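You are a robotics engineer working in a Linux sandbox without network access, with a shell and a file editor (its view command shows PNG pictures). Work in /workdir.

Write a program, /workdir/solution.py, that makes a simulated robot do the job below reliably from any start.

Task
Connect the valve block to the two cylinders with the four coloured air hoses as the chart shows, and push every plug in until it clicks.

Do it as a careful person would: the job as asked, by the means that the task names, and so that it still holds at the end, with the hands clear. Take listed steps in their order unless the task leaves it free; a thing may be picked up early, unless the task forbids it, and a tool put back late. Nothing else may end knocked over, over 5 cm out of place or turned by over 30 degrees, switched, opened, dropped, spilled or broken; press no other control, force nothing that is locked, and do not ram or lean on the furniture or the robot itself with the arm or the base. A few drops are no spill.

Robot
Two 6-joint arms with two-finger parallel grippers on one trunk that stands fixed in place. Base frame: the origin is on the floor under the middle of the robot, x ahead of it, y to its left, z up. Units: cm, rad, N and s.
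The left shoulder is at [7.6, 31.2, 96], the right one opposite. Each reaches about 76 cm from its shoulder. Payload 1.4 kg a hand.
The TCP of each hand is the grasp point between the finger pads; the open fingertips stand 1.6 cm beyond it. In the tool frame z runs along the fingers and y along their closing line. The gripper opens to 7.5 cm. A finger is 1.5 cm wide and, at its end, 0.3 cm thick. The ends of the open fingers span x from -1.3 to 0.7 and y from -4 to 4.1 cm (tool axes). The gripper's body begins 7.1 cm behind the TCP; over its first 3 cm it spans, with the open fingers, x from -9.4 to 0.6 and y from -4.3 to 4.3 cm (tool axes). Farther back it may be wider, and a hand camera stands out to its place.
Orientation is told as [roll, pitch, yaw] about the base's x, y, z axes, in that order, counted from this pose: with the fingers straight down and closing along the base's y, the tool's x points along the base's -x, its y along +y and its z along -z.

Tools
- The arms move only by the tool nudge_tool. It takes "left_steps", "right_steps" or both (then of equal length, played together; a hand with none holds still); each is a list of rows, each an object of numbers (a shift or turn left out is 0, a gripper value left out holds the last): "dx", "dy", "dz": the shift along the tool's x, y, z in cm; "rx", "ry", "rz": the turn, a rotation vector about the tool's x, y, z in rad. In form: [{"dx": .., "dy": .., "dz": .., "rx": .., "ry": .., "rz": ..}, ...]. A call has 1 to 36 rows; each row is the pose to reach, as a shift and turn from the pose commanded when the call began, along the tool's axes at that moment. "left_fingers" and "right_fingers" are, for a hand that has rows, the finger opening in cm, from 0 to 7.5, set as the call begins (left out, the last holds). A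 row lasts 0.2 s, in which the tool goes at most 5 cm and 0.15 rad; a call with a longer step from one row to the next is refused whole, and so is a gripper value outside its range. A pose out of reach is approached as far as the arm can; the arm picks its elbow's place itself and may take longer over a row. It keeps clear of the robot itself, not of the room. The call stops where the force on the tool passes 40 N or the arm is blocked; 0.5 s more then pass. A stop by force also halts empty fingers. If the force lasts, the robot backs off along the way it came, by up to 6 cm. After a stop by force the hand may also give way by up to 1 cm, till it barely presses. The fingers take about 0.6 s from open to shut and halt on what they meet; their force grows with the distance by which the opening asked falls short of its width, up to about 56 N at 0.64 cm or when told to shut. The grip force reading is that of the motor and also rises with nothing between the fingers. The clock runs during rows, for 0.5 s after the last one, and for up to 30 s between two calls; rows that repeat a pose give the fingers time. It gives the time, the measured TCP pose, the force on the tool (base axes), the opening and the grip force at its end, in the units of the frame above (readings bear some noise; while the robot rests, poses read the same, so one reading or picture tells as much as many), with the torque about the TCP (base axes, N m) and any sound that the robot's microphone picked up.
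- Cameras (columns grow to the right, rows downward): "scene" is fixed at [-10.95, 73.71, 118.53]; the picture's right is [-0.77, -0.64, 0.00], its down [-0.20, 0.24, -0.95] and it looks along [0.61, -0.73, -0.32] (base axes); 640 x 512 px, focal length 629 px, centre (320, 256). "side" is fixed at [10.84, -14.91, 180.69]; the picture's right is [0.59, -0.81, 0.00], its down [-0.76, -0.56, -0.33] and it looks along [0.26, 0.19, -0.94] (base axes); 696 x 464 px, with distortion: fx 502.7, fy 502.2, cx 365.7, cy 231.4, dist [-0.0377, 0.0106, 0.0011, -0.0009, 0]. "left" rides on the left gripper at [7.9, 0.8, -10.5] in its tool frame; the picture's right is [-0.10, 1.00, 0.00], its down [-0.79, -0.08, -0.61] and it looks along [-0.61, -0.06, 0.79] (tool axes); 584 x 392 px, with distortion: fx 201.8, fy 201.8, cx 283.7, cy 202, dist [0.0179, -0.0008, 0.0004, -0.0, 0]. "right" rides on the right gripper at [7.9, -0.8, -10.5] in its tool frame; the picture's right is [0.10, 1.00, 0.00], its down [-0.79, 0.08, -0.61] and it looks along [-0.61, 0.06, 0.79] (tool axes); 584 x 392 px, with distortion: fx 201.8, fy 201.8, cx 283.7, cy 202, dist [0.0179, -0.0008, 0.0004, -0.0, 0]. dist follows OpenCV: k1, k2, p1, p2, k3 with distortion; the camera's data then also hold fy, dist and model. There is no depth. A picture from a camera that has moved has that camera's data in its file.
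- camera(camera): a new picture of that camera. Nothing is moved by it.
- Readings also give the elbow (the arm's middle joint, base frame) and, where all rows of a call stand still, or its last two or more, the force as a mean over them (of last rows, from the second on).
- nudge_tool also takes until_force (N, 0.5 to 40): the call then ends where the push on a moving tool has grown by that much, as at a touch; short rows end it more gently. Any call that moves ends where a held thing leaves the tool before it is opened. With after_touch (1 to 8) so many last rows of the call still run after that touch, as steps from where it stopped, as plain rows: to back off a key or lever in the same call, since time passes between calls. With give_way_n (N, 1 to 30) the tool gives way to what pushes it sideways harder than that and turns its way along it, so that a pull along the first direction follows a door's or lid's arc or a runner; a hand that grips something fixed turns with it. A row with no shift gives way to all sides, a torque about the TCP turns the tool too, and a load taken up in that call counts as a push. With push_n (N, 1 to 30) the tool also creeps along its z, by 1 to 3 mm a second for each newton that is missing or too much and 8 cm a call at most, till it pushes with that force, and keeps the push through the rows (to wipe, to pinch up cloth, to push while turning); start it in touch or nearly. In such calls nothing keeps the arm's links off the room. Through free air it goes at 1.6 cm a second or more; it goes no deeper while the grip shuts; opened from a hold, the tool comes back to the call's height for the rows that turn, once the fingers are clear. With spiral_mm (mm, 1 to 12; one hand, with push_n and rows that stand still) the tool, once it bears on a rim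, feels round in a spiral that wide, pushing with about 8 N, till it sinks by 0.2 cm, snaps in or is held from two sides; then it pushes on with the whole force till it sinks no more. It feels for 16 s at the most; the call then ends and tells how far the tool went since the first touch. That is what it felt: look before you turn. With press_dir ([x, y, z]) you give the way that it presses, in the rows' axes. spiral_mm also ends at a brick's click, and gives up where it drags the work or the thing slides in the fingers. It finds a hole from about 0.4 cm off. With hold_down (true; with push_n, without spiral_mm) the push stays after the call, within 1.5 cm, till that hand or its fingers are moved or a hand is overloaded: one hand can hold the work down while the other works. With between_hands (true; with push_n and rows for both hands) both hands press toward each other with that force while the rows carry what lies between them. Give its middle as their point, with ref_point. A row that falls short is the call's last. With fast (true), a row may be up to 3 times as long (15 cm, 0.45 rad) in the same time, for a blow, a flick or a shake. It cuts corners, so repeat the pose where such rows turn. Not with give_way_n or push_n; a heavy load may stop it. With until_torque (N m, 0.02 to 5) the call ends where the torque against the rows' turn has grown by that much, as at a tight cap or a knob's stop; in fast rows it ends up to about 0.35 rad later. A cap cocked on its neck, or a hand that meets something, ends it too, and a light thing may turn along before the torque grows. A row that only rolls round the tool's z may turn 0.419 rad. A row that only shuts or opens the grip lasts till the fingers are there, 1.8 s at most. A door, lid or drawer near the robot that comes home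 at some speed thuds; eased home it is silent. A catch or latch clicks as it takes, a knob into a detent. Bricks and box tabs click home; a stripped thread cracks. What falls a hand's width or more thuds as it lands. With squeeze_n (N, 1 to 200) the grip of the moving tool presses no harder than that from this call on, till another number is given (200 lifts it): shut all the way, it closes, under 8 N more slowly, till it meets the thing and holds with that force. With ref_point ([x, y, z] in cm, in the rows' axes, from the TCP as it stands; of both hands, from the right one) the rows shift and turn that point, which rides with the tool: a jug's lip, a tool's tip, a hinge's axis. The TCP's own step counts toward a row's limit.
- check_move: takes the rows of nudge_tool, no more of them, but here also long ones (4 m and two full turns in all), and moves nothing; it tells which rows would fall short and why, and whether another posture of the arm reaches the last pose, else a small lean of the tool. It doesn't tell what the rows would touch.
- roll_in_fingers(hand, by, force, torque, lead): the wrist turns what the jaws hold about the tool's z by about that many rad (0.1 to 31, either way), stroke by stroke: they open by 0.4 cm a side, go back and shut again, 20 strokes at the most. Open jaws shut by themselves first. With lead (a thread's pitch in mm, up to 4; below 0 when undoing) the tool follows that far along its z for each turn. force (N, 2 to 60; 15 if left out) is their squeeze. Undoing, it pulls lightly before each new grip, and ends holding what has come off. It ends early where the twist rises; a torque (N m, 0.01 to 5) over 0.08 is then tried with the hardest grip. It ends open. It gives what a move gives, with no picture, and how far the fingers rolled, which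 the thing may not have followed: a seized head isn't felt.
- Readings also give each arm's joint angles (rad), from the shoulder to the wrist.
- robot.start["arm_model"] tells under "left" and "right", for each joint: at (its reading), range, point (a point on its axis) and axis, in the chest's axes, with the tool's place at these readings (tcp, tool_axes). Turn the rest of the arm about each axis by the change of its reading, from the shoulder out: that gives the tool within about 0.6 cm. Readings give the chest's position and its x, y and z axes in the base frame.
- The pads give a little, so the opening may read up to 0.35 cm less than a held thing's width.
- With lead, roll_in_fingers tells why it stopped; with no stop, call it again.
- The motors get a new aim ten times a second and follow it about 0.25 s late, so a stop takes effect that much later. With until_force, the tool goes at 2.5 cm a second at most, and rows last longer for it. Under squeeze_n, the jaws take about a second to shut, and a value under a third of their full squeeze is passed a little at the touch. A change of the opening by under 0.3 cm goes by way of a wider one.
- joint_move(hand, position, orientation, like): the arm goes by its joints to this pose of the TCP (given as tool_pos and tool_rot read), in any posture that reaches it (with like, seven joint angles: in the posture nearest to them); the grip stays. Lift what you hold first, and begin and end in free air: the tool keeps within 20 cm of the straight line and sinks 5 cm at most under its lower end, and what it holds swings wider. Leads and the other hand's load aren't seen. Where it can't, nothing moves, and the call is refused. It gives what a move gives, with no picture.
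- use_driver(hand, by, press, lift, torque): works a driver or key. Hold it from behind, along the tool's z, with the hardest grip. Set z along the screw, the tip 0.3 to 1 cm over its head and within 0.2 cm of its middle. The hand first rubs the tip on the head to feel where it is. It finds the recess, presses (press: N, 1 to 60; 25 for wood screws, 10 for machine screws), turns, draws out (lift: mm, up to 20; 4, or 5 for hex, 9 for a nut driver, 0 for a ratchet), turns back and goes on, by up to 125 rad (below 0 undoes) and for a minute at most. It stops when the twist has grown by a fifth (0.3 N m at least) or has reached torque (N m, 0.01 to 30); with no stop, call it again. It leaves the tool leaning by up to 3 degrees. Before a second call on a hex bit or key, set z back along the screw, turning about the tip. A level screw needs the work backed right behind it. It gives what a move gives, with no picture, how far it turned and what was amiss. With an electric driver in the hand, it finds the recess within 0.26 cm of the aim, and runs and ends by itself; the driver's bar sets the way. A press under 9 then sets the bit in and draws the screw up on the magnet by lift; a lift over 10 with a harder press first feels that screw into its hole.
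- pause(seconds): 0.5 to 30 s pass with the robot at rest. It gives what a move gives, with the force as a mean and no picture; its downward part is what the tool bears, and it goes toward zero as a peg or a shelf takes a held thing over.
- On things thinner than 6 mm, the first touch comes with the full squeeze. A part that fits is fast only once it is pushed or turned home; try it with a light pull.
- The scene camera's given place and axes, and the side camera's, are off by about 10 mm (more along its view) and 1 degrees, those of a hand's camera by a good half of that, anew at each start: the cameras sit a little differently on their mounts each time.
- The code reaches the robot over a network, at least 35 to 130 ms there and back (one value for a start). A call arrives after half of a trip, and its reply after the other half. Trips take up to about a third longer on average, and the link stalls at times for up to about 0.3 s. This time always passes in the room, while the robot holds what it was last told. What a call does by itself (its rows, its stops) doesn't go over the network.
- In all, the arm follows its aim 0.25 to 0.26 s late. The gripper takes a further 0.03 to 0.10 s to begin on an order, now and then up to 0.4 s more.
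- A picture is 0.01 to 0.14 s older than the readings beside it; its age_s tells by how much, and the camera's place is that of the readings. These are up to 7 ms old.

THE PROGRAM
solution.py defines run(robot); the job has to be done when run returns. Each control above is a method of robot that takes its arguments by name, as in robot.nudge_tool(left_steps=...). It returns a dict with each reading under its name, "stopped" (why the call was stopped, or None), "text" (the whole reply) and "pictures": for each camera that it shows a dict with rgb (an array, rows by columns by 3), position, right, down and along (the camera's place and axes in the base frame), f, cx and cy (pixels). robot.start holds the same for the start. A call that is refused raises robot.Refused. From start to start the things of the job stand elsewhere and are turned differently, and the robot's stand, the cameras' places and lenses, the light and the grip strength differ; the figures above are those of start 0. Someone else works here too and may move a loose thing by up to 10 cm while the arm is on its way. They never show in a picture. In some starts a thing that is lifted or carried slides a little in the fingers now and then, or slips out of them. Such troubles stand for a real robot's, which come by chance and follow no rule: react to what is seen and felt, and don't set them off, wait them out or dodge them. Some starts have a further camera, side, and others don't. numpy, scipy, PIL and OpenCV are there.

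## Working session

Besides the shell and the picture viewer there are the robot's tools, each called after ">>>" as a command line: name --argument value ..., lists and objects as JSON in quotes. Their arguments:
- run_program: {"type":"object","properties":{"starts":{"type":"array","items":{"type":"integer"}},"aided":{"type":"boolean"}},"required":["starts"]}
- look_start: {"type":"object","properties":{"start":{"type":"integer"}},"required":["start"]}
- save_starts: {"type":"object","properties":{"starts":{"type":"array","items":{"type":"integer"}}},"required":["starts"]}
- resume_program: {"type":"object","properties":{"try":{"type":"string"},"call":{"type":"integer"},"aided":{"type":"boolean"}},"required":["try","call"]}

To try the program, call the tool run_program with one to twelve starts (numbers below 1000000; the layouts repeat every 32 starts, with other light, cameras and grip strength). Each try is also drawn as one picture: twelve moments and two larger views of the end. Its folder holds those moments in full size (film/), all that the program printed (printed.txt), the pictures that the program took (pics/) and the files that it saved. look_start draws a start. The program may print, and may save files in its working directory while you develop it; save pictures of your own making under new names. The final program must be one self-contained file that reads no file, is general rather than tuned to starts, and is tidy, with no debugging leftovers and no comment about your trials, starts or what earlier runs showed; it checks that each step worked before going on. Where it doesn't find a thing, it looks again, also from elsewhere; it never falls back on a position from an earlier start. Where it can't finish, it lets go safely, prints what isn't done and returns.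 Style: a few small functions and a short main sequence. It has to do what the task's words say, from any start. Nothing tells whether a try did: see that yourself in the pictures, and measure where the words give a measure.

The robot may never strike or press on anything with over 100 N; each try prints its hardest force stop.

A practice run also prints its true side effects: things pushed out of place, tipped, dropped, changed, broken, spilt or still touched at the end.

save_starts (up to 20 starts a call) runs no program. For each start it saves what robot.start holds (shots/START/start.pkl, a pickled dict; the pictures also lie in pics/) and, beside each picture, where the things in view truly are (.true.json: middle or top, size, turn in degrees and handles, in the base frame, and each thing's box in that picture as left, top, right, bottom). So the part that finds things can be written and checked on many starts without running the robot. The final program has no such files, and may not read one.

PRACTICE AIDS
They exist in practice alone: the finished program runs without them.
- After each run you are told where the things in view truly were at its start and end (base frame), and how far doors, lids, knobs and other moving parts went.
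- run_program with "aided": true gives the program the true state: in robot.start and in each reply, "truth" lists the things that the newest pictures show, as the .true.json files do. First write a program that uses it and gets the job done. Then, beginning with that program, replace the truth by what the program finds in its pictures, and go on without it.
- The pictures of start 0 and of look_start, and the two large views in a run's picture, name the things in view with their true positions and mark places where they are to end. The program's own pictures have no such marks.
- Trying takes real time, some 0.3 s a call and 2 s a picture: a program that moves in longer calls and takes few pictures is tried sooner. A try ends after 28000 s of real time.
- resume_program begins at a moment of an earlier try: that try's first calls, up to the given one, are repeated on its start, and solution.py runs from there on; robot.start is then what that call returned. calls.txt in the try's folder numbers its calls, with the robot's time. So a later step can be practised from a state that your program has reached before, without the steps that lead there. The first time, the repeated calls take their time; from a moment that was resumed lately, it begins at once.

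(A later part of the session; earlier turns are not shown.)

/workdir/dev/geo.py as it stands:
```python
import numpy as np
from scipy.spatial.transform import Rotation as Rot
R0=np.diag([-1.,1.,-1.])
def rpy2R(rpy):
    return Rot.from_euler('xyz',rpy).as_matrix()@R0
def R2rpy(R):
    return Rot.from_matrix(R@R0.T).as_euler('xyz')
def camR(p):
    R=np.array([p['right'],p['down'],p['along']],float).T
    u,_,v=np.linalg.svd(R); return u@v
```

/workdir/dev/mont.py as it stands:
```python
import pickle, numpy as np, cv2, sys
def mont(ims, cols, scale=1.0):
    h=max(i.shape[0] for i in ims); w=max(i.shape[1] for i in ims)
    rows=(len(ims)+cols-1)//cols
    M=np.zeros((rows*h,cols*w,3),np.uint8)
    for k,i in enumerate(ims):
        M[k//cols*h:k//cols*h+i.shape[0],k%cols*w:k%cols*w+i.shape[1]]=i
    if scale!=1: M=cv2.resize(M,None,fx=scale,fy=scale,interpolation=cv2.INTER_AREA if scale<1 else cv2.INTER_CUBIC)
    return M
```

>>> run_program --starts '[0]' --aided true

```text
start 0: the program ran to its end; ended at 31 s after 38 calls; force stops 0; side effects: none; picture: runs/003_start0/film.png
truly, at the start (base frame, cm): red air hose middle [50.4, -31.4, 74.4]; red plug middle [63.1, -32.9, 74.9], turned -5.0 degrees; red plug middle [59.5, -38.0, 74.9], turned -41.0 degrees; yellow air hose middle [34.7, 27.3, 74.4]; yellow plug middle [47.0, 27.3, 74.9], turned 42.0 degrees; yellow plug middle [45.3, 21.3, 74.9], turned -10.0 degrees; blue air hose middle [44.1, -23.3, 74.4]; blue plug middle [56.4, -22.7, 74.9], turned -14.0 degrees; blue plug middle [55.1, -28.8, 74.9], turned -48.0 degrees; green air hose middle [52.7, 30.5, 74.4]; green plug middle [62.1, 35.4, 74.9], turned 57.0 degrees; green plug middle [65.4, 30.2, 74.9], turned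 13.0 degrees
truly, at the end (base frame, cm): red air hose middle [50.4, -31.4, 74.4]; red plug middle [63.1, -32.9, 74.9], turned -5.0 degrees; red plug middle [59.5, -38.0, 74.9], turned -41.0 degrees; yellow air hose middle [34.7, 27.3, 74.4]; yellow plug middle [47.0, 27.3, 74.9], turned 42.0 degrees; yellow plug middle [45.3, 21.3, 74.9], turned -10.0 degrees; blue air hose middle [44.1, -23.3, 74.4]; blue plug middle [56.4, -22.7, 74.9], turned -14.0 degrees; blue plug middle [55.1, -28.8, 74.9], turned -48.0 degrees; green air hose middle [52.7, 30.5, 74.4]; green plug middle [62.1, 35.4, 74.9], turned 57.0 degrees; green plug middle [65.4, 30.2, 74.9], turned 13.0 degrees; air line chart middle [78.1, 0.9, 87.3], turned -99.0 degrees
 [-1.6, 1.9, -0.3] None [] 0.5 24.3
go left [35, 0, 90] [35.0, -0.01, 90.0] [-0.002, 0.004, 0.002] [0.6, -1.2, -0.4] None [] 0.32 26.9
go left [35, 0, 90] [34.88, 0.04, 89.86] [0.002, 0.007, 0.0] [-1.4, 1.3, -1.5] None [] 0.32 29.4
{'stopped': None, 'text': 'left hand would fall short: row 1, 2 (row 1: joint 4 at its end (1 is at the shoulder); short by 23.2 cm and 0.0 rad; no clear posture reaches the last pose from here)', 'left hand would fall short': 'row 1, 2 (row 1: joint 4 at its end (1 is at the shoulder); short by 23.2 cm and 0.0 rad; no clear posture reaches the last pose from here)', 'truth': [{'name': 'red air hose', 'centre': [50.4, -31.4, 74.4], 'corners': [[43.8, -27.8, 74.3], [42.7, -32.0, 74.3], [57.5, -36.6, 74.9], [61.0, -31.5, 74.9]], 'top_z': 74.9}, {'name': 'red plug', 'centre': [63.1, -32.9, 74.9], 'size': [1.8, 2.1, 5.4], 'yaw': -5.0, 'tilt': 90, 'foot_top_z': [74.0, 75.8]}, {'name': 'red plug', 'centre': [59.5, -38.0, 74.9], 'size': [1.8, 2.1, 5.4], 'yaw': -41.0, 'tilt': 90, 'foot_top_z': [74.0, 75.8]}, {'name':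 'yellow air hose', 'centre': [34.7, 27.3, 74.4], 'corners': [[28.6, 31.5, 74.3], [27.3, 26.7, 74.3], [42.9, 21.9, 74.9], [44.6, 27.9, 74.9]], 'top_z': 74.9}, {'name': 'yellow plug', 'centre': [47.0, 27.3, 74.9], 'size': [1.8, 2.1, 5.4], 'yaw': 42.0, 'tilt': 90, 'foot_top_z': [74.0, 75.8]}, {'name': 'yellow plug', 'centre': [45.3, 21.3, 74.9], 'size': [1.8, 2.1, 5.4], 'yaw': -10.0, 'tilt': 90, 'foot_top_z': [74.0, 75.8]}, {'name': 'blue air hose', 'centre': [44.1, -23.3, 74.4], 'corners': [[37.9, -19.5, 74.3], [36.3, -23.7, 74.3], [52.7, -28.3, 74.9], [53.9, -22.2, 74.9]], 'top_z': 74.9}, {'name': 'blue plug', 'centre': [56.4, -22.7, 74.9], 'size': [1.8, 2.1, 5.4], 'yaw': -14.0, 'tilt': 90, 'foot_top_z': [74.0, 75.8]}, {'name': 'blue plug', 'centre': [55.1, -28.8, 74.9], 'size': [1.8, 2.1, 5.4], 'yaw': -48.0, 'tilt': 90, 'foot_top_z': [74.0, 75.8]}, {'name': 'green air hose', 'centre': [52.7, 30.5, 74.4], 'corners': [[60.0, 34.0, 74.9], [45.0, 33.1, 74.3], [45.3, 29.3, 74.3], [63.3, 28.8, 74.9]], 'top_z': 74.9}, {'name': 'green plug', 'centre': [62.1, 35.4, 74.9], 'size': [1.8, 2.1, 5.4], 'yaw': 57.0, 'tilt': 90, 'foot_top_z': [74.0, 75.8]}, {'name': 'green plug', 'centre': [65.4, 30.2, 74.9], 'size': [1.8, 2.1, 5.4], 'yaw': 13.0, 'tilt': 90, 'foot_top_z': [74.0, 75.8]}, {'name': 'air line chart', 'centre': [78.1, 0.9, 87.3], 'size': [42.0, 19.3, 26.5], 'yaw': -99.0, 'tilt': 0, 'foot_top_z': [74.0, 100.5]}], 'pictures': {}}
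```

```bash
cd /workdir; ls -R runs/003_start0 | head -70; cut -c1-400 runs/003_start0/printed.txt; head -5 runs/003_start0/calls.txt | cut -c1-300
```

```text
runs/003_start0:
calls.txt
film
film.png
log.pkl
pics
printed.txt
solution.py

runs/003_start0/film:
00_0s.png
01_5s.png
02_5s.png
03_10s.png
04_16s.png
05_16s.png
06_20s.png
07_20s.png
08_26s.png
09_31s.png
10_31s.png
11_31s.png

runs/003_start0/pics:
000_left.json
000_left.png
000_right.json
000_right.png
000_scene.json
000_scene.png
000_side.json
000_side.png
002_left.json
002_left.png
006_left.json
006_left.png
009_left.json
009_left.png
013_left.json
013_left.png
016_left.json
016_left.png
019_left.json
019_left.png
023_left.json
023_left.png
026_left.json
026_left.png
027_side.json
027_side.png
028_scene.json
028_scene.png
031_left.json
031_left.png
035_left.json
035_left.png
038_left.json
038_left.png
042_left.json
042_left.png
/workdir/runs/003_start0 ['.link', 'solution.py', 'printed.txt', 'pics'] True ['Refused', 'start']
go left [35, 10, 95] [34.81, 10.16, 95.11] [-0.003, -0.293, -0.003] [-2.2, 2.1, -1.7] None [] 1.34 3.8
time: 3.8
left_tool_pos: [34.81, 10.16, 95.11]
left_tool_rot: [-0.003, -0.293, -0.003]
left_force: [-2.2, 2.1, -1.7]
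left_ft_torque: [0.0, 0.01, -0.05]
left_grip_width: 7.5
left_grasp_force: 0.1
left_joint angles: [0.611, 0.211, 0.0, 1.691, 0.993, 1.735, 0.588]
left_elbow: [12.37, 25.72, 121.9]
right_tool_pos: [27.04, -44.85, 100.45]
right_tool_rot: [-0.021, 0.007, 0.0]
right_force: [0.2, 0.4, 0.5]
right_ft_torque: [-0.01, -0.01, 0.0]
right_grip_width: 7.52
right_grasp_force: 0.1
right_joint angles: [-0.517, 0.084, 0.0, 1.642, 1.412, 1.592, -0.517]
right_elbow: [9.82, -32.28, 122.32]
left joints allow a turn about the tool's z of: [2.793, -1.396]
chest position: [-0.0, 0.0, 96.0]
chest axes: [[1.0, 0.0, 0.0], [0.0, 1.0, 0.0], [0.0, 0.0, 1.0]]
taken ['stopped', 'text', 'taken', 'truth', 'pictures'] 0.7550919055938721
go left [38, 10, 88] [38.23, 9.77, 88.11] [-0.004, -0.405, 0.002] [0.6, 0.5, 2.6] None [] 0.6 5.4
go left [38, 10, 88] [37.94, 10.04, 87.74] [0.002, -0.398, 0.0] [0.1, 0.1, -0.9] None [] 0.44 6.2
go left [40, 10, 82] [40.26, 10.08, 82.35] [0.004, -0.412, 0.004] [-2.5, 1.5, 0.2] None [] 0.48 7.5
go left [40, 10, 82] [40.03, 10.12, 81.97] [0.0, -0.4, -0.002] [-0.3, -0.7, 0.7] None [] 0.33 8.3
go left [40, 3, 82] [40.06, 3.0, 81.78] [-0.007, -0.395, -0.002] [-1.9, 3.7, 0.2] None [] 0.49 9.6
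go left [40, 3, 82] [39.96, 2.93, 82.01] [-0.002, -0.396, 0.001] [-1.4, 1.1, -0.3] None [] 0.33 10.4
go left [40, -4, 82] [39.86, -3.96, 81.96] [0.0, -0.402, 0.002] [-4.4, 5.4, -1.1] None [] 0.48 11.8
go left [40, -4, 82] [40.03, -3.99, 82.1] [0.0, -0.402, 0.002] [-0.7, 2.2, -0.3] None [] 0.38 12.6
go left [40, -10, 82] [39.99, -10.0, 82.05] [-0.002, -0.402, 0.002] [-3.1, 6.5, -0.4] None [] 0.47 13.9
go left [40, -10, 82] [40.08, -10.05, 81.99] [-0.002, -0.402, 0.002] [-1.4, 2.6, 0.3] None [] 0.33 14.8
go left [42, 0, 80] [41.8, -0.06, 79.41] [0.021, -0.482, -0.012] [2.9, -3.7, -0.9] None [] 0.61 16.5
go left [42, 0, 80] [41.94, -0.01, 80.12] [0.0, -0.503, -0.002] [0.2, -1.2, -1.0] None [] 0.47 17.3
go left [35, 0, 90] [34.91, -0.05, 90.37] [-0.005, -0.012, -0.004] [-5.8, 4.6, -2.6] None [] 0.72 19.3
go left [35, 0, 90] [35.13, 0.09, 90.13] [-0.002, -0.005, 0.002] [-5.2, 4.7, -2.1] None [] 0.32 20.1
go left [35, 0, 90] [35.09, 0.1, 89.85] [0.004, -0.002, 0.002] [0.9, -0.7, 0.5] None [] 0.52 21.3
go left [35, 0, 90] [35.0, 0.01, 90.0] [0.0, 0.002, 0.002] [-1.6, 1.9, -0.3] None [] 0.5 24.3
go left [35, 0, 90] [35.0, -0.01, 90.0] [-0.002, 0.004, 0.002] [0.6, -1.2, -0.4] None [] 0.32 26.9
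go left [35, 0, 90] [34.88, 0.04, 89.86] [0.002, 0.007, 0.0] [-1.4, 1.3, -1.5] None [] 0.32 29.4
{'stopped': None, 'text': 'left hand would fall short: row 1, 2 (row 1: joint 4 at its end (1 is at the shoulder); short by 23.2 cm and 0.0 rad; no clear posture reaches the last pose from here)', 'left hand would fall short': 'row 1, 2 (row 1: joint 4 at its end (1 is at the shoulder); short by 23.2 cm and 0.0 rad; no clear posture reaches the last pose from here)', 'truth': [{'name': 'red air ho
1 3.8 s nudge_tool
2 3.9 s camera
3 5.4 s nudge_tool
4 6.2 s nudge_tool
5 6.3 s camera
```

View /workdir/runs/003_start0/film.png

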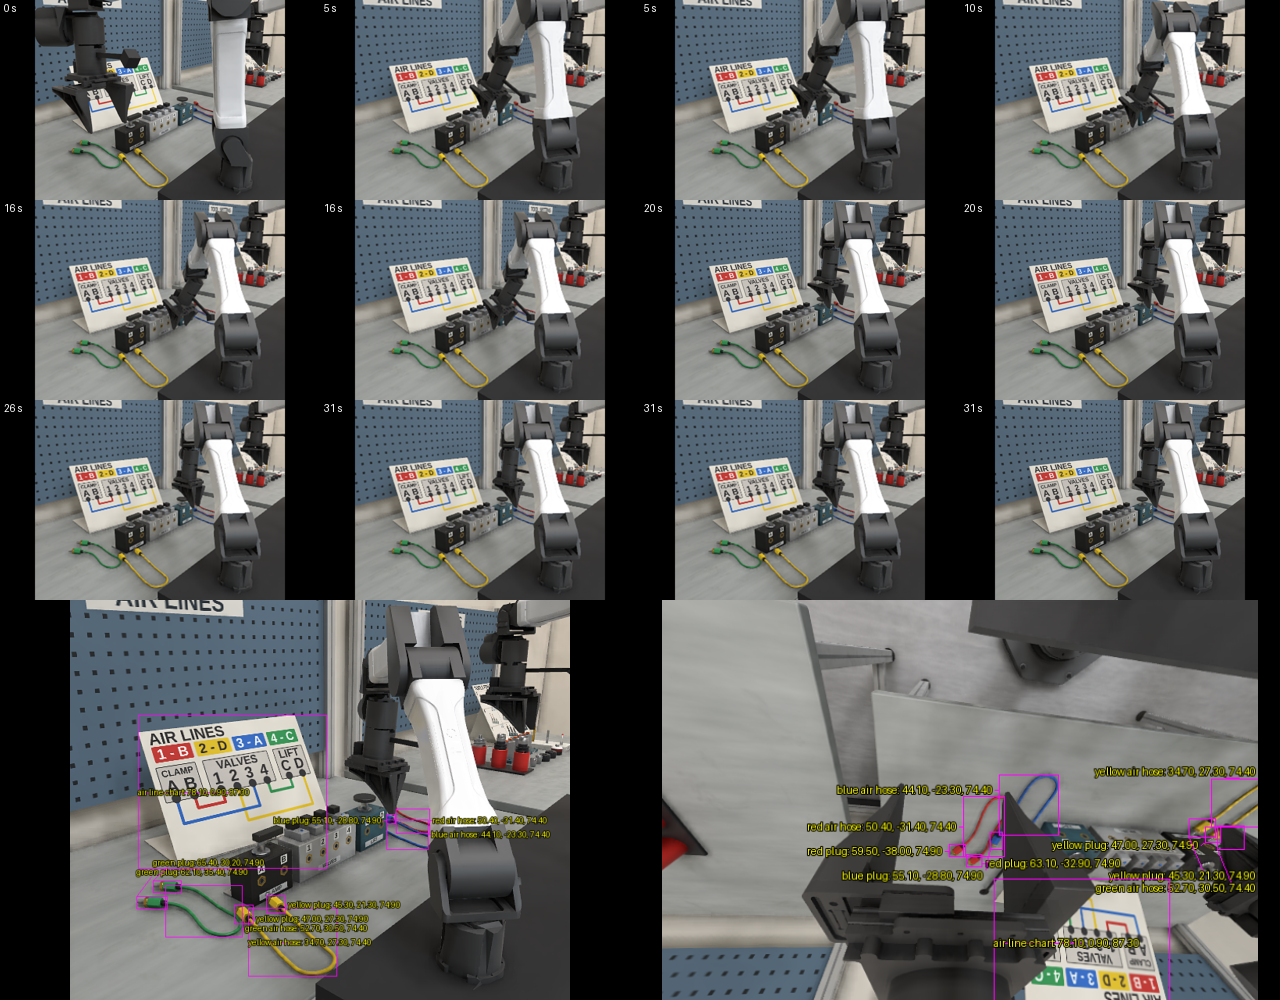

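```bash
cd /workdir; python3 - <<'E'
import pickle, numpy as np, cv2, sys
sys.path.insert(0,'/workdir/dev')
from mont import mont
L=pickle.load(open('runs/003_start0/log.pkl','rb'))
ims=[r['pictures']['left']['rgb'][::-1,::-1,::-1] for t,r in L if t=='cam' and 'left' in r['pictures']]
cv2.imwrite('/workdir/dev/out/z.png',mont(ims,3,1.1))
cv2.imwrite('/workdir/dev/out/z2.png',mont([ims[3],ims[6]],1,2.5))
E
```

```text
(no output)
```

View /workdir/dev/out/z.png

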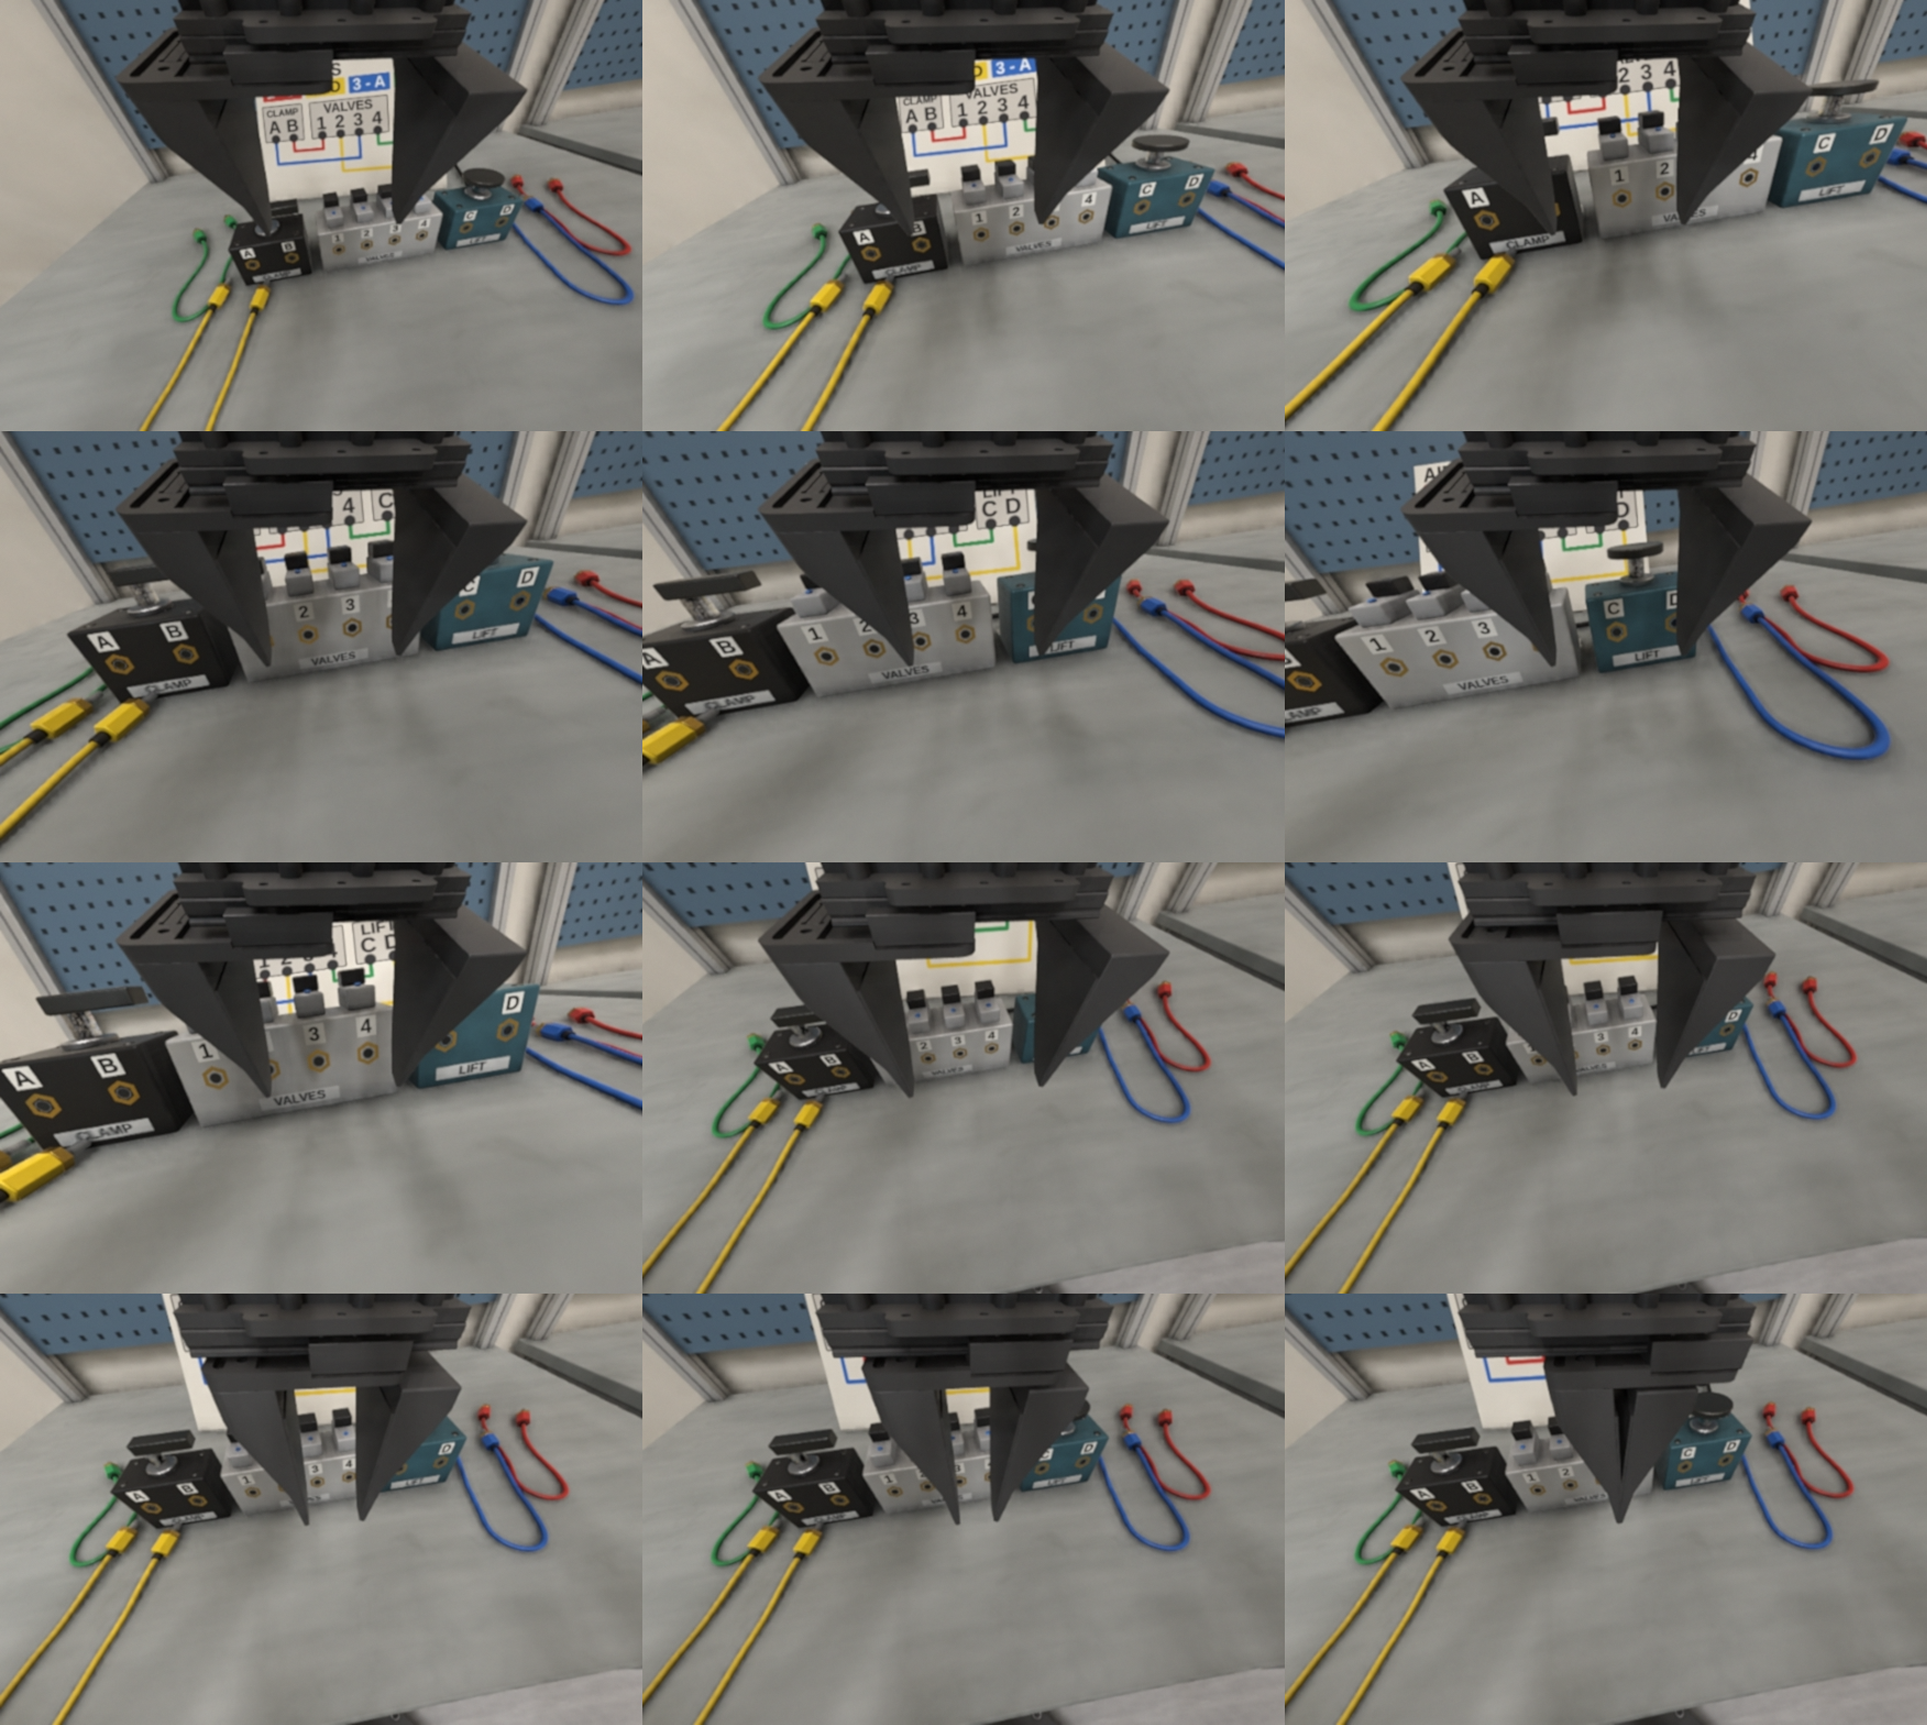

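View /workdir/dev/out/z2.png

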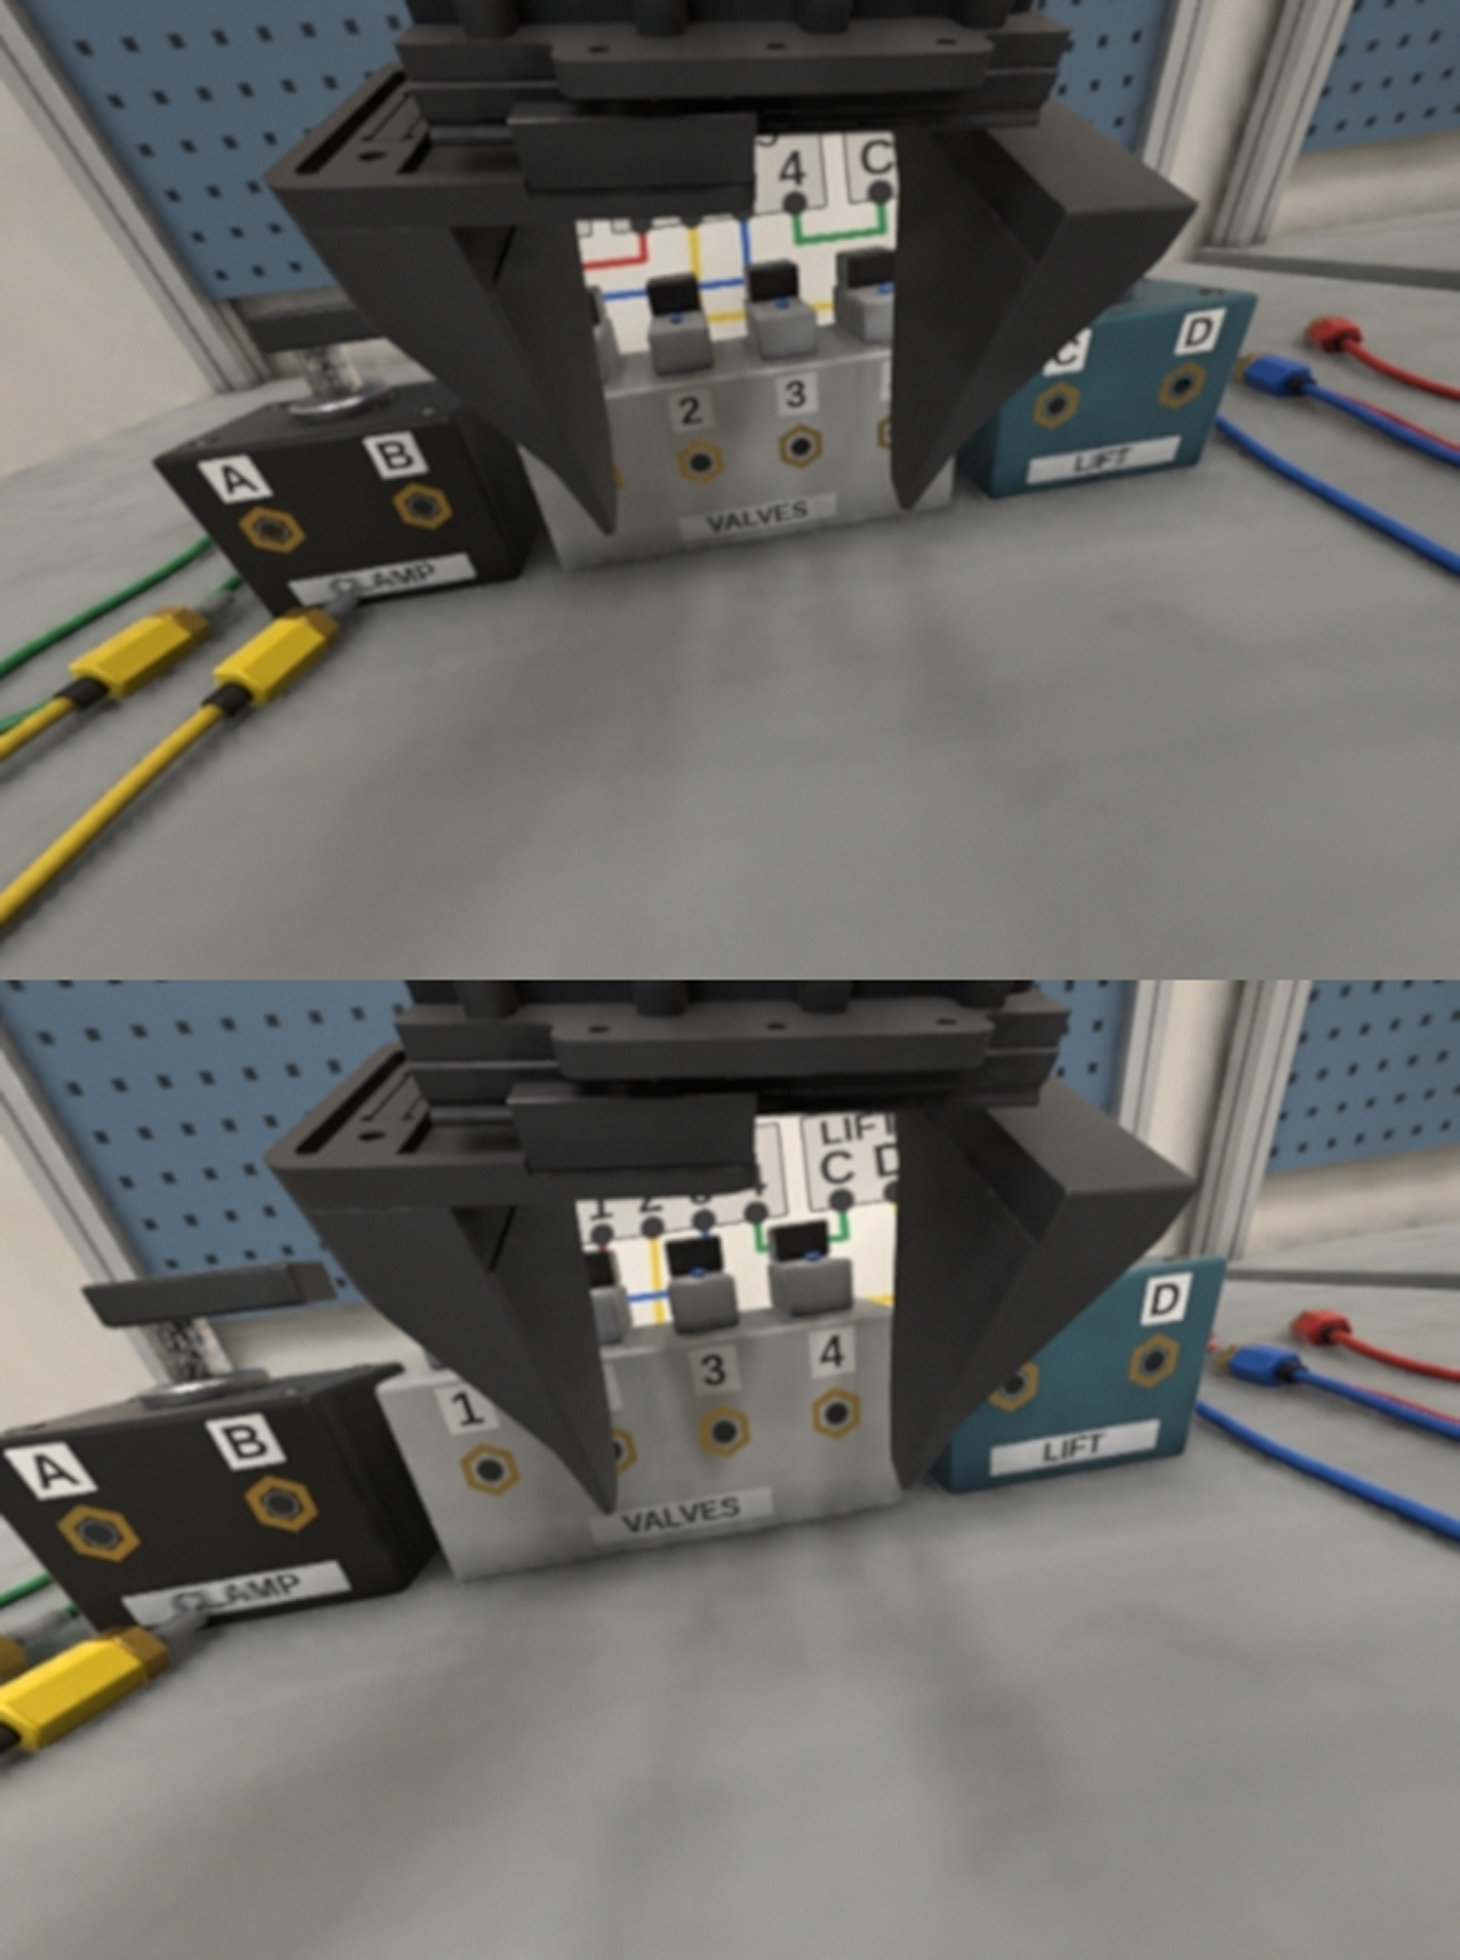

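```bash
cd /workdir; cat > dev/xlib.py <<'E'
import numpy as np, pickle, os, time
from scipy.spatial.transform import Rotation as Rot
np.set_printoptions(precision=2,suppress=True,linewidth=200)
R0=np.diag([-1.,1.,-1.])
def rpy2R(rpy): return Rot.from_euler('xyz',rpy).as_matrix()@R0
def pose(yaw,pitch): return Rot.from_euler('ZY',[yaw,-pitch]).as_matrix()@R0
class X:
    def __init__(s,robot):
        s.robot=robot; s.r=robot.start; s.log=[('start',dict(robot.start))]
    def rec(s,tag,r):
        s.log.append((tag,dict(r)))
        if 'left_tool_pos' in r: s.r=r
        return r
    def pos(s,h): return np.array(s.r[h+'_tool_pos'])
    def rot(s,h): return rpy2R(s.r[h+'_tool_rot'])
    def go(s,h,p,R,v=2.5,rep=1,quiet=False,**kw):
        for _ in range(rep):
            p0=s.pos(h); Rc=s.rot(h)
            d=Rc.T@(np.array(p)-p0); w=Rot.from_matrix(Rc.T@R).as_rotvec()
            n=min(36,int(max(1,np.linalg.norm(d)/v+1,np.linalg.norm(w)/0.1+1)))
            rows=[dict(zip(('dx','dy','dz','rx','ry','rz'),map(float,np.r_[d,w]*(k+1)/n))) for k in range(n)]
            r=s.rec('go',s.robot.nudge_tool(**{h+'_steps':rows},**kw))
        if not quiet: print('go',h,np.array(p),r[h+'_tool_pos'],r[h+'_tool_rot'],r[h+'_force'],r[h+'_grip_width'],r['stopped'],r['time'],r.get('sound',''))
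        return r
    def cam(s,c,tag='cam'):
        r=s.robot.camera(camera=c); r=dict(r); r['read']={k:v for k,v in s.r.items() if k not in('pictures','truth')}
        s.log.append((tag,r)); return r
    def save(s): pickle.dump(s.log,open('log.pkl','wb'))
E
cat > solution.py <<'E'
import sys; sys.path.insert(0,'/workdir/dev')
from xlib import *
def run(robot):
    x=X(robot)
    c=robot.start['pictures']['scene']; P=np.array([27,46,104.]); v=P-c['position']; az=np.arctan2(v[1],v[0]); print(az)
    y0=az+np.pi/2
    for yaw,w in ((y0,0),(y0,7.5),(y0-np.pi/2,7.5),(y0-np.pi/2,1.8),(y0-np.pi/4,1.8)):
        x.go('left',P,pose(yaw,0),rep=2,left_fingers=w); x.cam('scene')
    x.go('left',P,pose(y0,0),rep=1); x.go('left',P,pose(y0,0.7),rep=2); x.cam('scene')
    x.save()
E
```

```text
(no output)
```

>>> run_program --starts '[15]' --aided true

```text
start 15: the program ran to its end; ended at 20 s after 19 calls; force stops 0; side effects: none; picture: runs/004_start15/film.png
truly, at the start (base frame, cm): red air hose middle [58.9, -39.3, 74.4]; red plug middle [70.0, -34.3, 74.9], turned 10.0 degrees; red plug middle [71.1, -40.4, 74.9], turned 10.0 degrees; yellow air hose middle [38.4, 26.3, 74.4]; yellow plug middle [50.7, 27.0, 74.9], turned 12.0 degrees; yellow plug middle [49.5, 21.0, 74.9], turned -8.0 degrees; blue air hose middle [34.0, -27.7, 74.4]; blue plug middle [46.2, -26.3, 74.9], turned -9.0 degrees; blue plug middle [45.3, -32.4, 74.9], turned -6.0 degrees; green air hose middle [50.7, 32.4, 74.4]; green plug middle [61.6, 28.0, 74.9], turned -29.0 degrees; green plug middle [58.6, 22.6, 74.9], turned -55.0 degrees
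truly, at the end (base frame, cm): red air hose middle [58.9, -39.3, 74.4]; red plug middle [70.0, -34.3, 74.9], turned 10.0 degrees; red plug middle [71.1, -40.4, 74.9], turned 10.0 degrees; yellow air hose middle [38.4, 26.3, 74.4]; yellow plug middle [50.7, 27.0, 74.9], turned 12.0 degrees; yellow plug middle [49.5, 21.0, 74.9], turned -8.0 degrees; blue air hose middle [34.0, -27.7, 74.4]; blue plug middle [46.2, -26.3, 74.9], turned -9.0 degrees; blue plug middle [45.3, -32.4, 74.9], turned -6.0 degrees; green air hose middle [50.7, 32.4, 74.4]; green plug middle [61.6, 28.0, 74.9], turned -29.0 degrees; green plug middle [58.6, 22.6, 74.9], turned -55.0 degrees
-1.2417248214658967
go left [ 27.  46. 104.] [26.87, 45.97, 103.24] [0.005, -0.012, 0.29] [-1.1, 0.1, -0.9] 0.0 None 2.3 
go left [ 27.  46. 104.] [26.88, 45.92, 103.25] [0.005, -0.007, 0.299] [-0.7, -0.1, -0.4] 7.5 None 4.6 
go left [ 27.  46. 104.] [27.01, 46.07, 103.61] [0.012, 0.003, -1.166] [0.6, -0.2, 1.0] 7.5 None 9.6 
go left [ 27.  46. 104.] [27.1, 46.08, 103.63] [0.008, 0.003, -1.213] [0.5, 0.5, 0.8] 1.77 None 11.4 
go left [ 27.  46. 104.] [26.88, 45.85, 103.6] [0.01, -0.004, -0.59] [-1.1, -1.5, -1.3] 1.77 None 14.7 
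go left [ 27.  46. 104.] [26.92, 45.87, 103.52] [0.01, -0.007, -0.222] [-0.5, -0.5, -0.6] 1.77 None 16.5 
go left [ 27.  46. 104.] [27.0, 45.99, 103.91] [0.003, -0.702, 0.33] [2.4, 1.7, 1.9] 1.77 None 19.7
```

```bash
cd /workdir; python3 - <<'E'
import pickle, numpy as np, cv2, sys
sys.path.insert(0,'/workdir/dev')
from mont import mont
from geo import *
L=pickle.load(open('runs/004_start15/log.pkl','rb'))
ims=[]
for t,r in L:
    if t!='cam': continue
    c=r['pictures']['scene']; im=cv2.convertScaleAbs(c['rgb'][:,:,::-1],alpha=1.6).copy()
    p=np.array(r['read']['left_tool_pos']); R=rpy2R(r['read']['left_tool_rot'])
    def pr(q):
        v=camR(c).T@(p+R@q-c['position']); return int(v[0]/v[2]*c['f']+c['cx']),int(v[1]/v[2]*c['f']+c['cy'])
    for a in range(-10,11,2):
        for z in range(-10,3,2):
            cv2.circle(im,pr(np.array([a,0,z] if len(ims) not in (2,3) else [0,a,z])),1 if (a or z) else 3,(0,0,255),-1)
    ims.append(im[0:340,60:560])
cv2.imwrite('/workdir/dev/out/z.png',mont(ims,3,1.2))
E
```

```text
(no output)
```

View /workdir/dev/out/z.png

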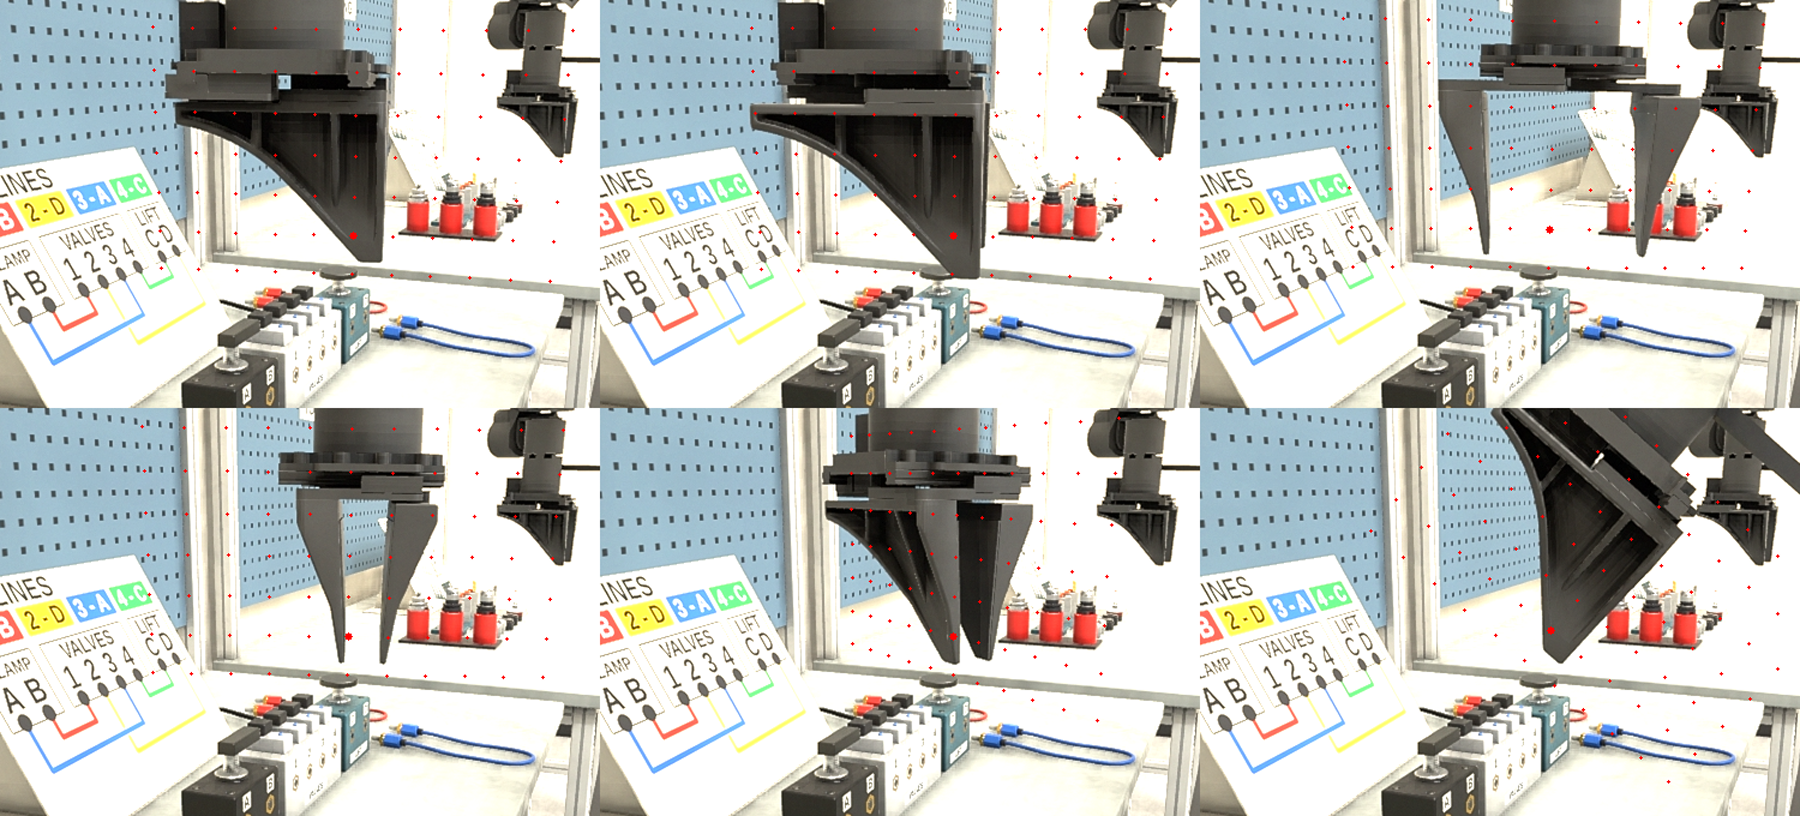

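```bash
cd /workdir; cat >> dev/geo.py <<'E'
import cv2
def K(c): return np.array([[c['f'],0,c['cx']],[0,c.get('fy',c['f']),c['cy']],[0,0,1.]])
def D(c): return np.array(c.get('dist',np.zeros(5)),float)
def projc(c,V):
    V=np.asarray(V,float); x=V[...,0]/V[...,2]; y=V[...,1]/V[...,2]; k1,k2,p1,p2,k3=D(c); r=x*x+y*y; g=1+r*(k1+r*(k2+r*k3))
    xd=x*g+2*p1*x*y+p2*(r+2*x*x); yd=y*g+p1*(r+2*y*y)+2*p2*x*y
    return np.stack([c['f']*xd+c['cx'],c.get('fy',c['f'])*yd+c['cy']],-1)
def proj(c,P,R=None,t=None):
    R=camR(c) if R is None else R; t=c['position'] if t is None else t
    return projc(c,(np.asarray(P)-t)@R)
def rays(c,uv):
    u=cv2.undistortPoints(np.asarray(uv,float).reshape(-1,1,2),K(c),D(c)).reshape(-1,2)
    return np.c_[u,np.ones(len(u))]
E
python3 - <<'E'
import pickle, numpy as np, cv2, sys
sys.path.insert(0,'/workdir/dev')
from mont import mont
from geo import *
np.set_printoptions(precision=2,suppress=True,linewidth=200)
L=pickle.load(open('runs/003_start0/log.pkl','rb'))
C=[r['pictures']['left'] for t,r in L if t=='cam' and 'left' in r['pictures']]
for i,c in enumerate(C[:8]):
    f=c['rgb'].astype(float); y=(f[...,0]-f[...,2])/(f.sum(2)+30)
    m=((y>0.12)&(f[...,0]>f[...,1]*1.08)&(f[...,1]>f[...,2]*1.2)).astype(np.uint8)
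    cs,hi=cv2.findContours(m,cv2.RETR_CCOMP,cv2.CHAIN_APPROX_NONE)
    out=[]
    for k,h in zip(cs,hi[0]):
        if h[2]>=0 and h[3]<0 and len(k)<150:
            M=cv2.moments(k); uv=[M['m10']/M['m00'],M['m01']/M['m00']]
            d=rays(c,uv)[0]@camR(c).T; P=c['position']+d*(78.5-c['position'][2])/d[2]
            out.append((np.round(uv,1).tolist(),np.round(P[:2],1).tolist()))
    print(i,sorted(out,reverse=True))
E
```

```text
0 [([353.7, 150.6], [46.0, 20.3]), ([318.0, 157.0], [46.6, 14.9])]
1 [([375.5, 160.9], [46.1, 20.7]), ([329.8, 169.0], [46.9, 15.4])]
2 [([399.8, 191.4], [46.1, 20.9]), ([276.9, 211.3], [48.3, 8.7]), ([238.3, 217.5], [49.1, 4.2])]
3 [([474.8, 179.6], [44.8, 19.6]), ([414.5, 189.0], [45.7, 14.9]), ([303.3, 206.7], [47.6, 4.4]), ([263.3, 212.9], [48.3, 0.0]), ([161.0, 229.4], [50.8, -13.2])]
4 [([556.4, 164.4], [43.7, 18.1]), ([491.4, 174.9], [44.5, 13.8]), ([416.1, 186.9], [45.6, 8.1]), ([372.6, 193.7], [46.2, 4.3]), ([289.9, 207.2], [47.8, -3.9]), ([173.8, 225.6], [50.4, -18.3])]
5 [([565.7, 164.1], [43.7, 12.5]), ([484.1, 177.0], [44.7, 7.1]), ([437.4, 184.3], [45.3, 3.7]), ([281.7, 209.1], [48.0, -10.9])]
6 [([543.8, 170.1], [43.8, 18.1]), ([470.9, 182.1], [44.8, 14.1]), ([387.3, 195.6], [46.2, 8.5]), ([294.0, 211.0], [48.2, 0.5]), ([249.0, 218.3], [49.3, -4.2]), ([122.0, 239.1], [53.4, -21.3])]
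7 [([445.1, 194.4], [45.0, 20.7]), ([403.0, 200.7], [45.6, 15.5])]
```

```bash
cd /workdir
python3 - <<'E'
import pickle, numpy as np, cv2, sys
sys.path.insert(0,'/workdir/dev')
from mont import mont
from geo import *
from scipy.optimize import least_squares
np.set_printoptions(precision=3,suppress=True,linewidth=200)
L=pickle.load(open('runs/003_start0/log.pkl','rb'))
C=[r['pictures']['left'] for t,r in L if t=='cam' and 'left' in r['pictures']]
obs={0:{0:(353.7,150.6),1:(318,157)},1:{0:(375.5,160.9),1:(329.8,169)},2:{0:(399.8,191.4),2:(276.9,211.3),3:(238.3,217.5)},
3:{0:(474.8,179.6),1:(414.5,189),3:(303.3,206.7),4:(263.3,212.9),6:(161,229.4)},
4:{0:(556.4,164.4),1:(491.4,174.9),2:(416.1,186.9),3:(372.6,193.7),5:(289.9,207.2),7:(173.8,225.6)},
5:{1:(565.7,164.1),2:(484.1,177),3:(437.4,184.3),6:(281.7,209.1)},
6:{0:(543.8,170.1),1:(470.9,182.1),2:(387.3,195.6),4:(294,211),5:(249,218.3),7:(122,239.1)},7:{0:(445.1,194.4),1:(403,200.7)}}
def res(x):
    P=x[6:].reshape(-1,3); r=[]
    for i,o in obs.items():
        c=C[i]; R=camR(c); t=c['position']+R@x[:3]; R=R@Rot.from_rotvec(x[3:6]).as_matrix()
        for k,uv in o.items(): r+=list(proj(c,P[k],R,t)-uv)
    return np.r_[r,x[:3]/0.7,x[3:6]/0.05]
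x0=np.r_[np.zeros(6),np.array([[46+0.15*(20-y),y,78.5] for y in (20,15,8,4,0,-4,-12,-17)]).ravel()]
s=least_squares(res,x0); print(s.x[:6],np.std(s.fun)); P=s.x[6:].reshape(-1,3); print(P, np.linalg.norm(np.diff(P,axis=0),axis=1))
pickle.dump((obs,s.x),open('dev/out/ba0.pkl','wb'))
E
```

```text
[-0.031 -0.541  0.077 -0.008 -0.009  0.092] 0.5375661132025221
[[ 47.092  20.913  78.614]
 [ 46.972  15.273  78.654]
 [ 47.086   8.532  78.573]
 [ 47.063   4.288  78.545]
 [ 45.73    0.219  79.083]
 [ 47.555  -4.167  78.298]
 [ 46.625 -11.05   78.669]
 [ 47.765 -17.301  78.114]] [5.642 6.743 4.244 4.315 4.815 6.955 6.378]
```

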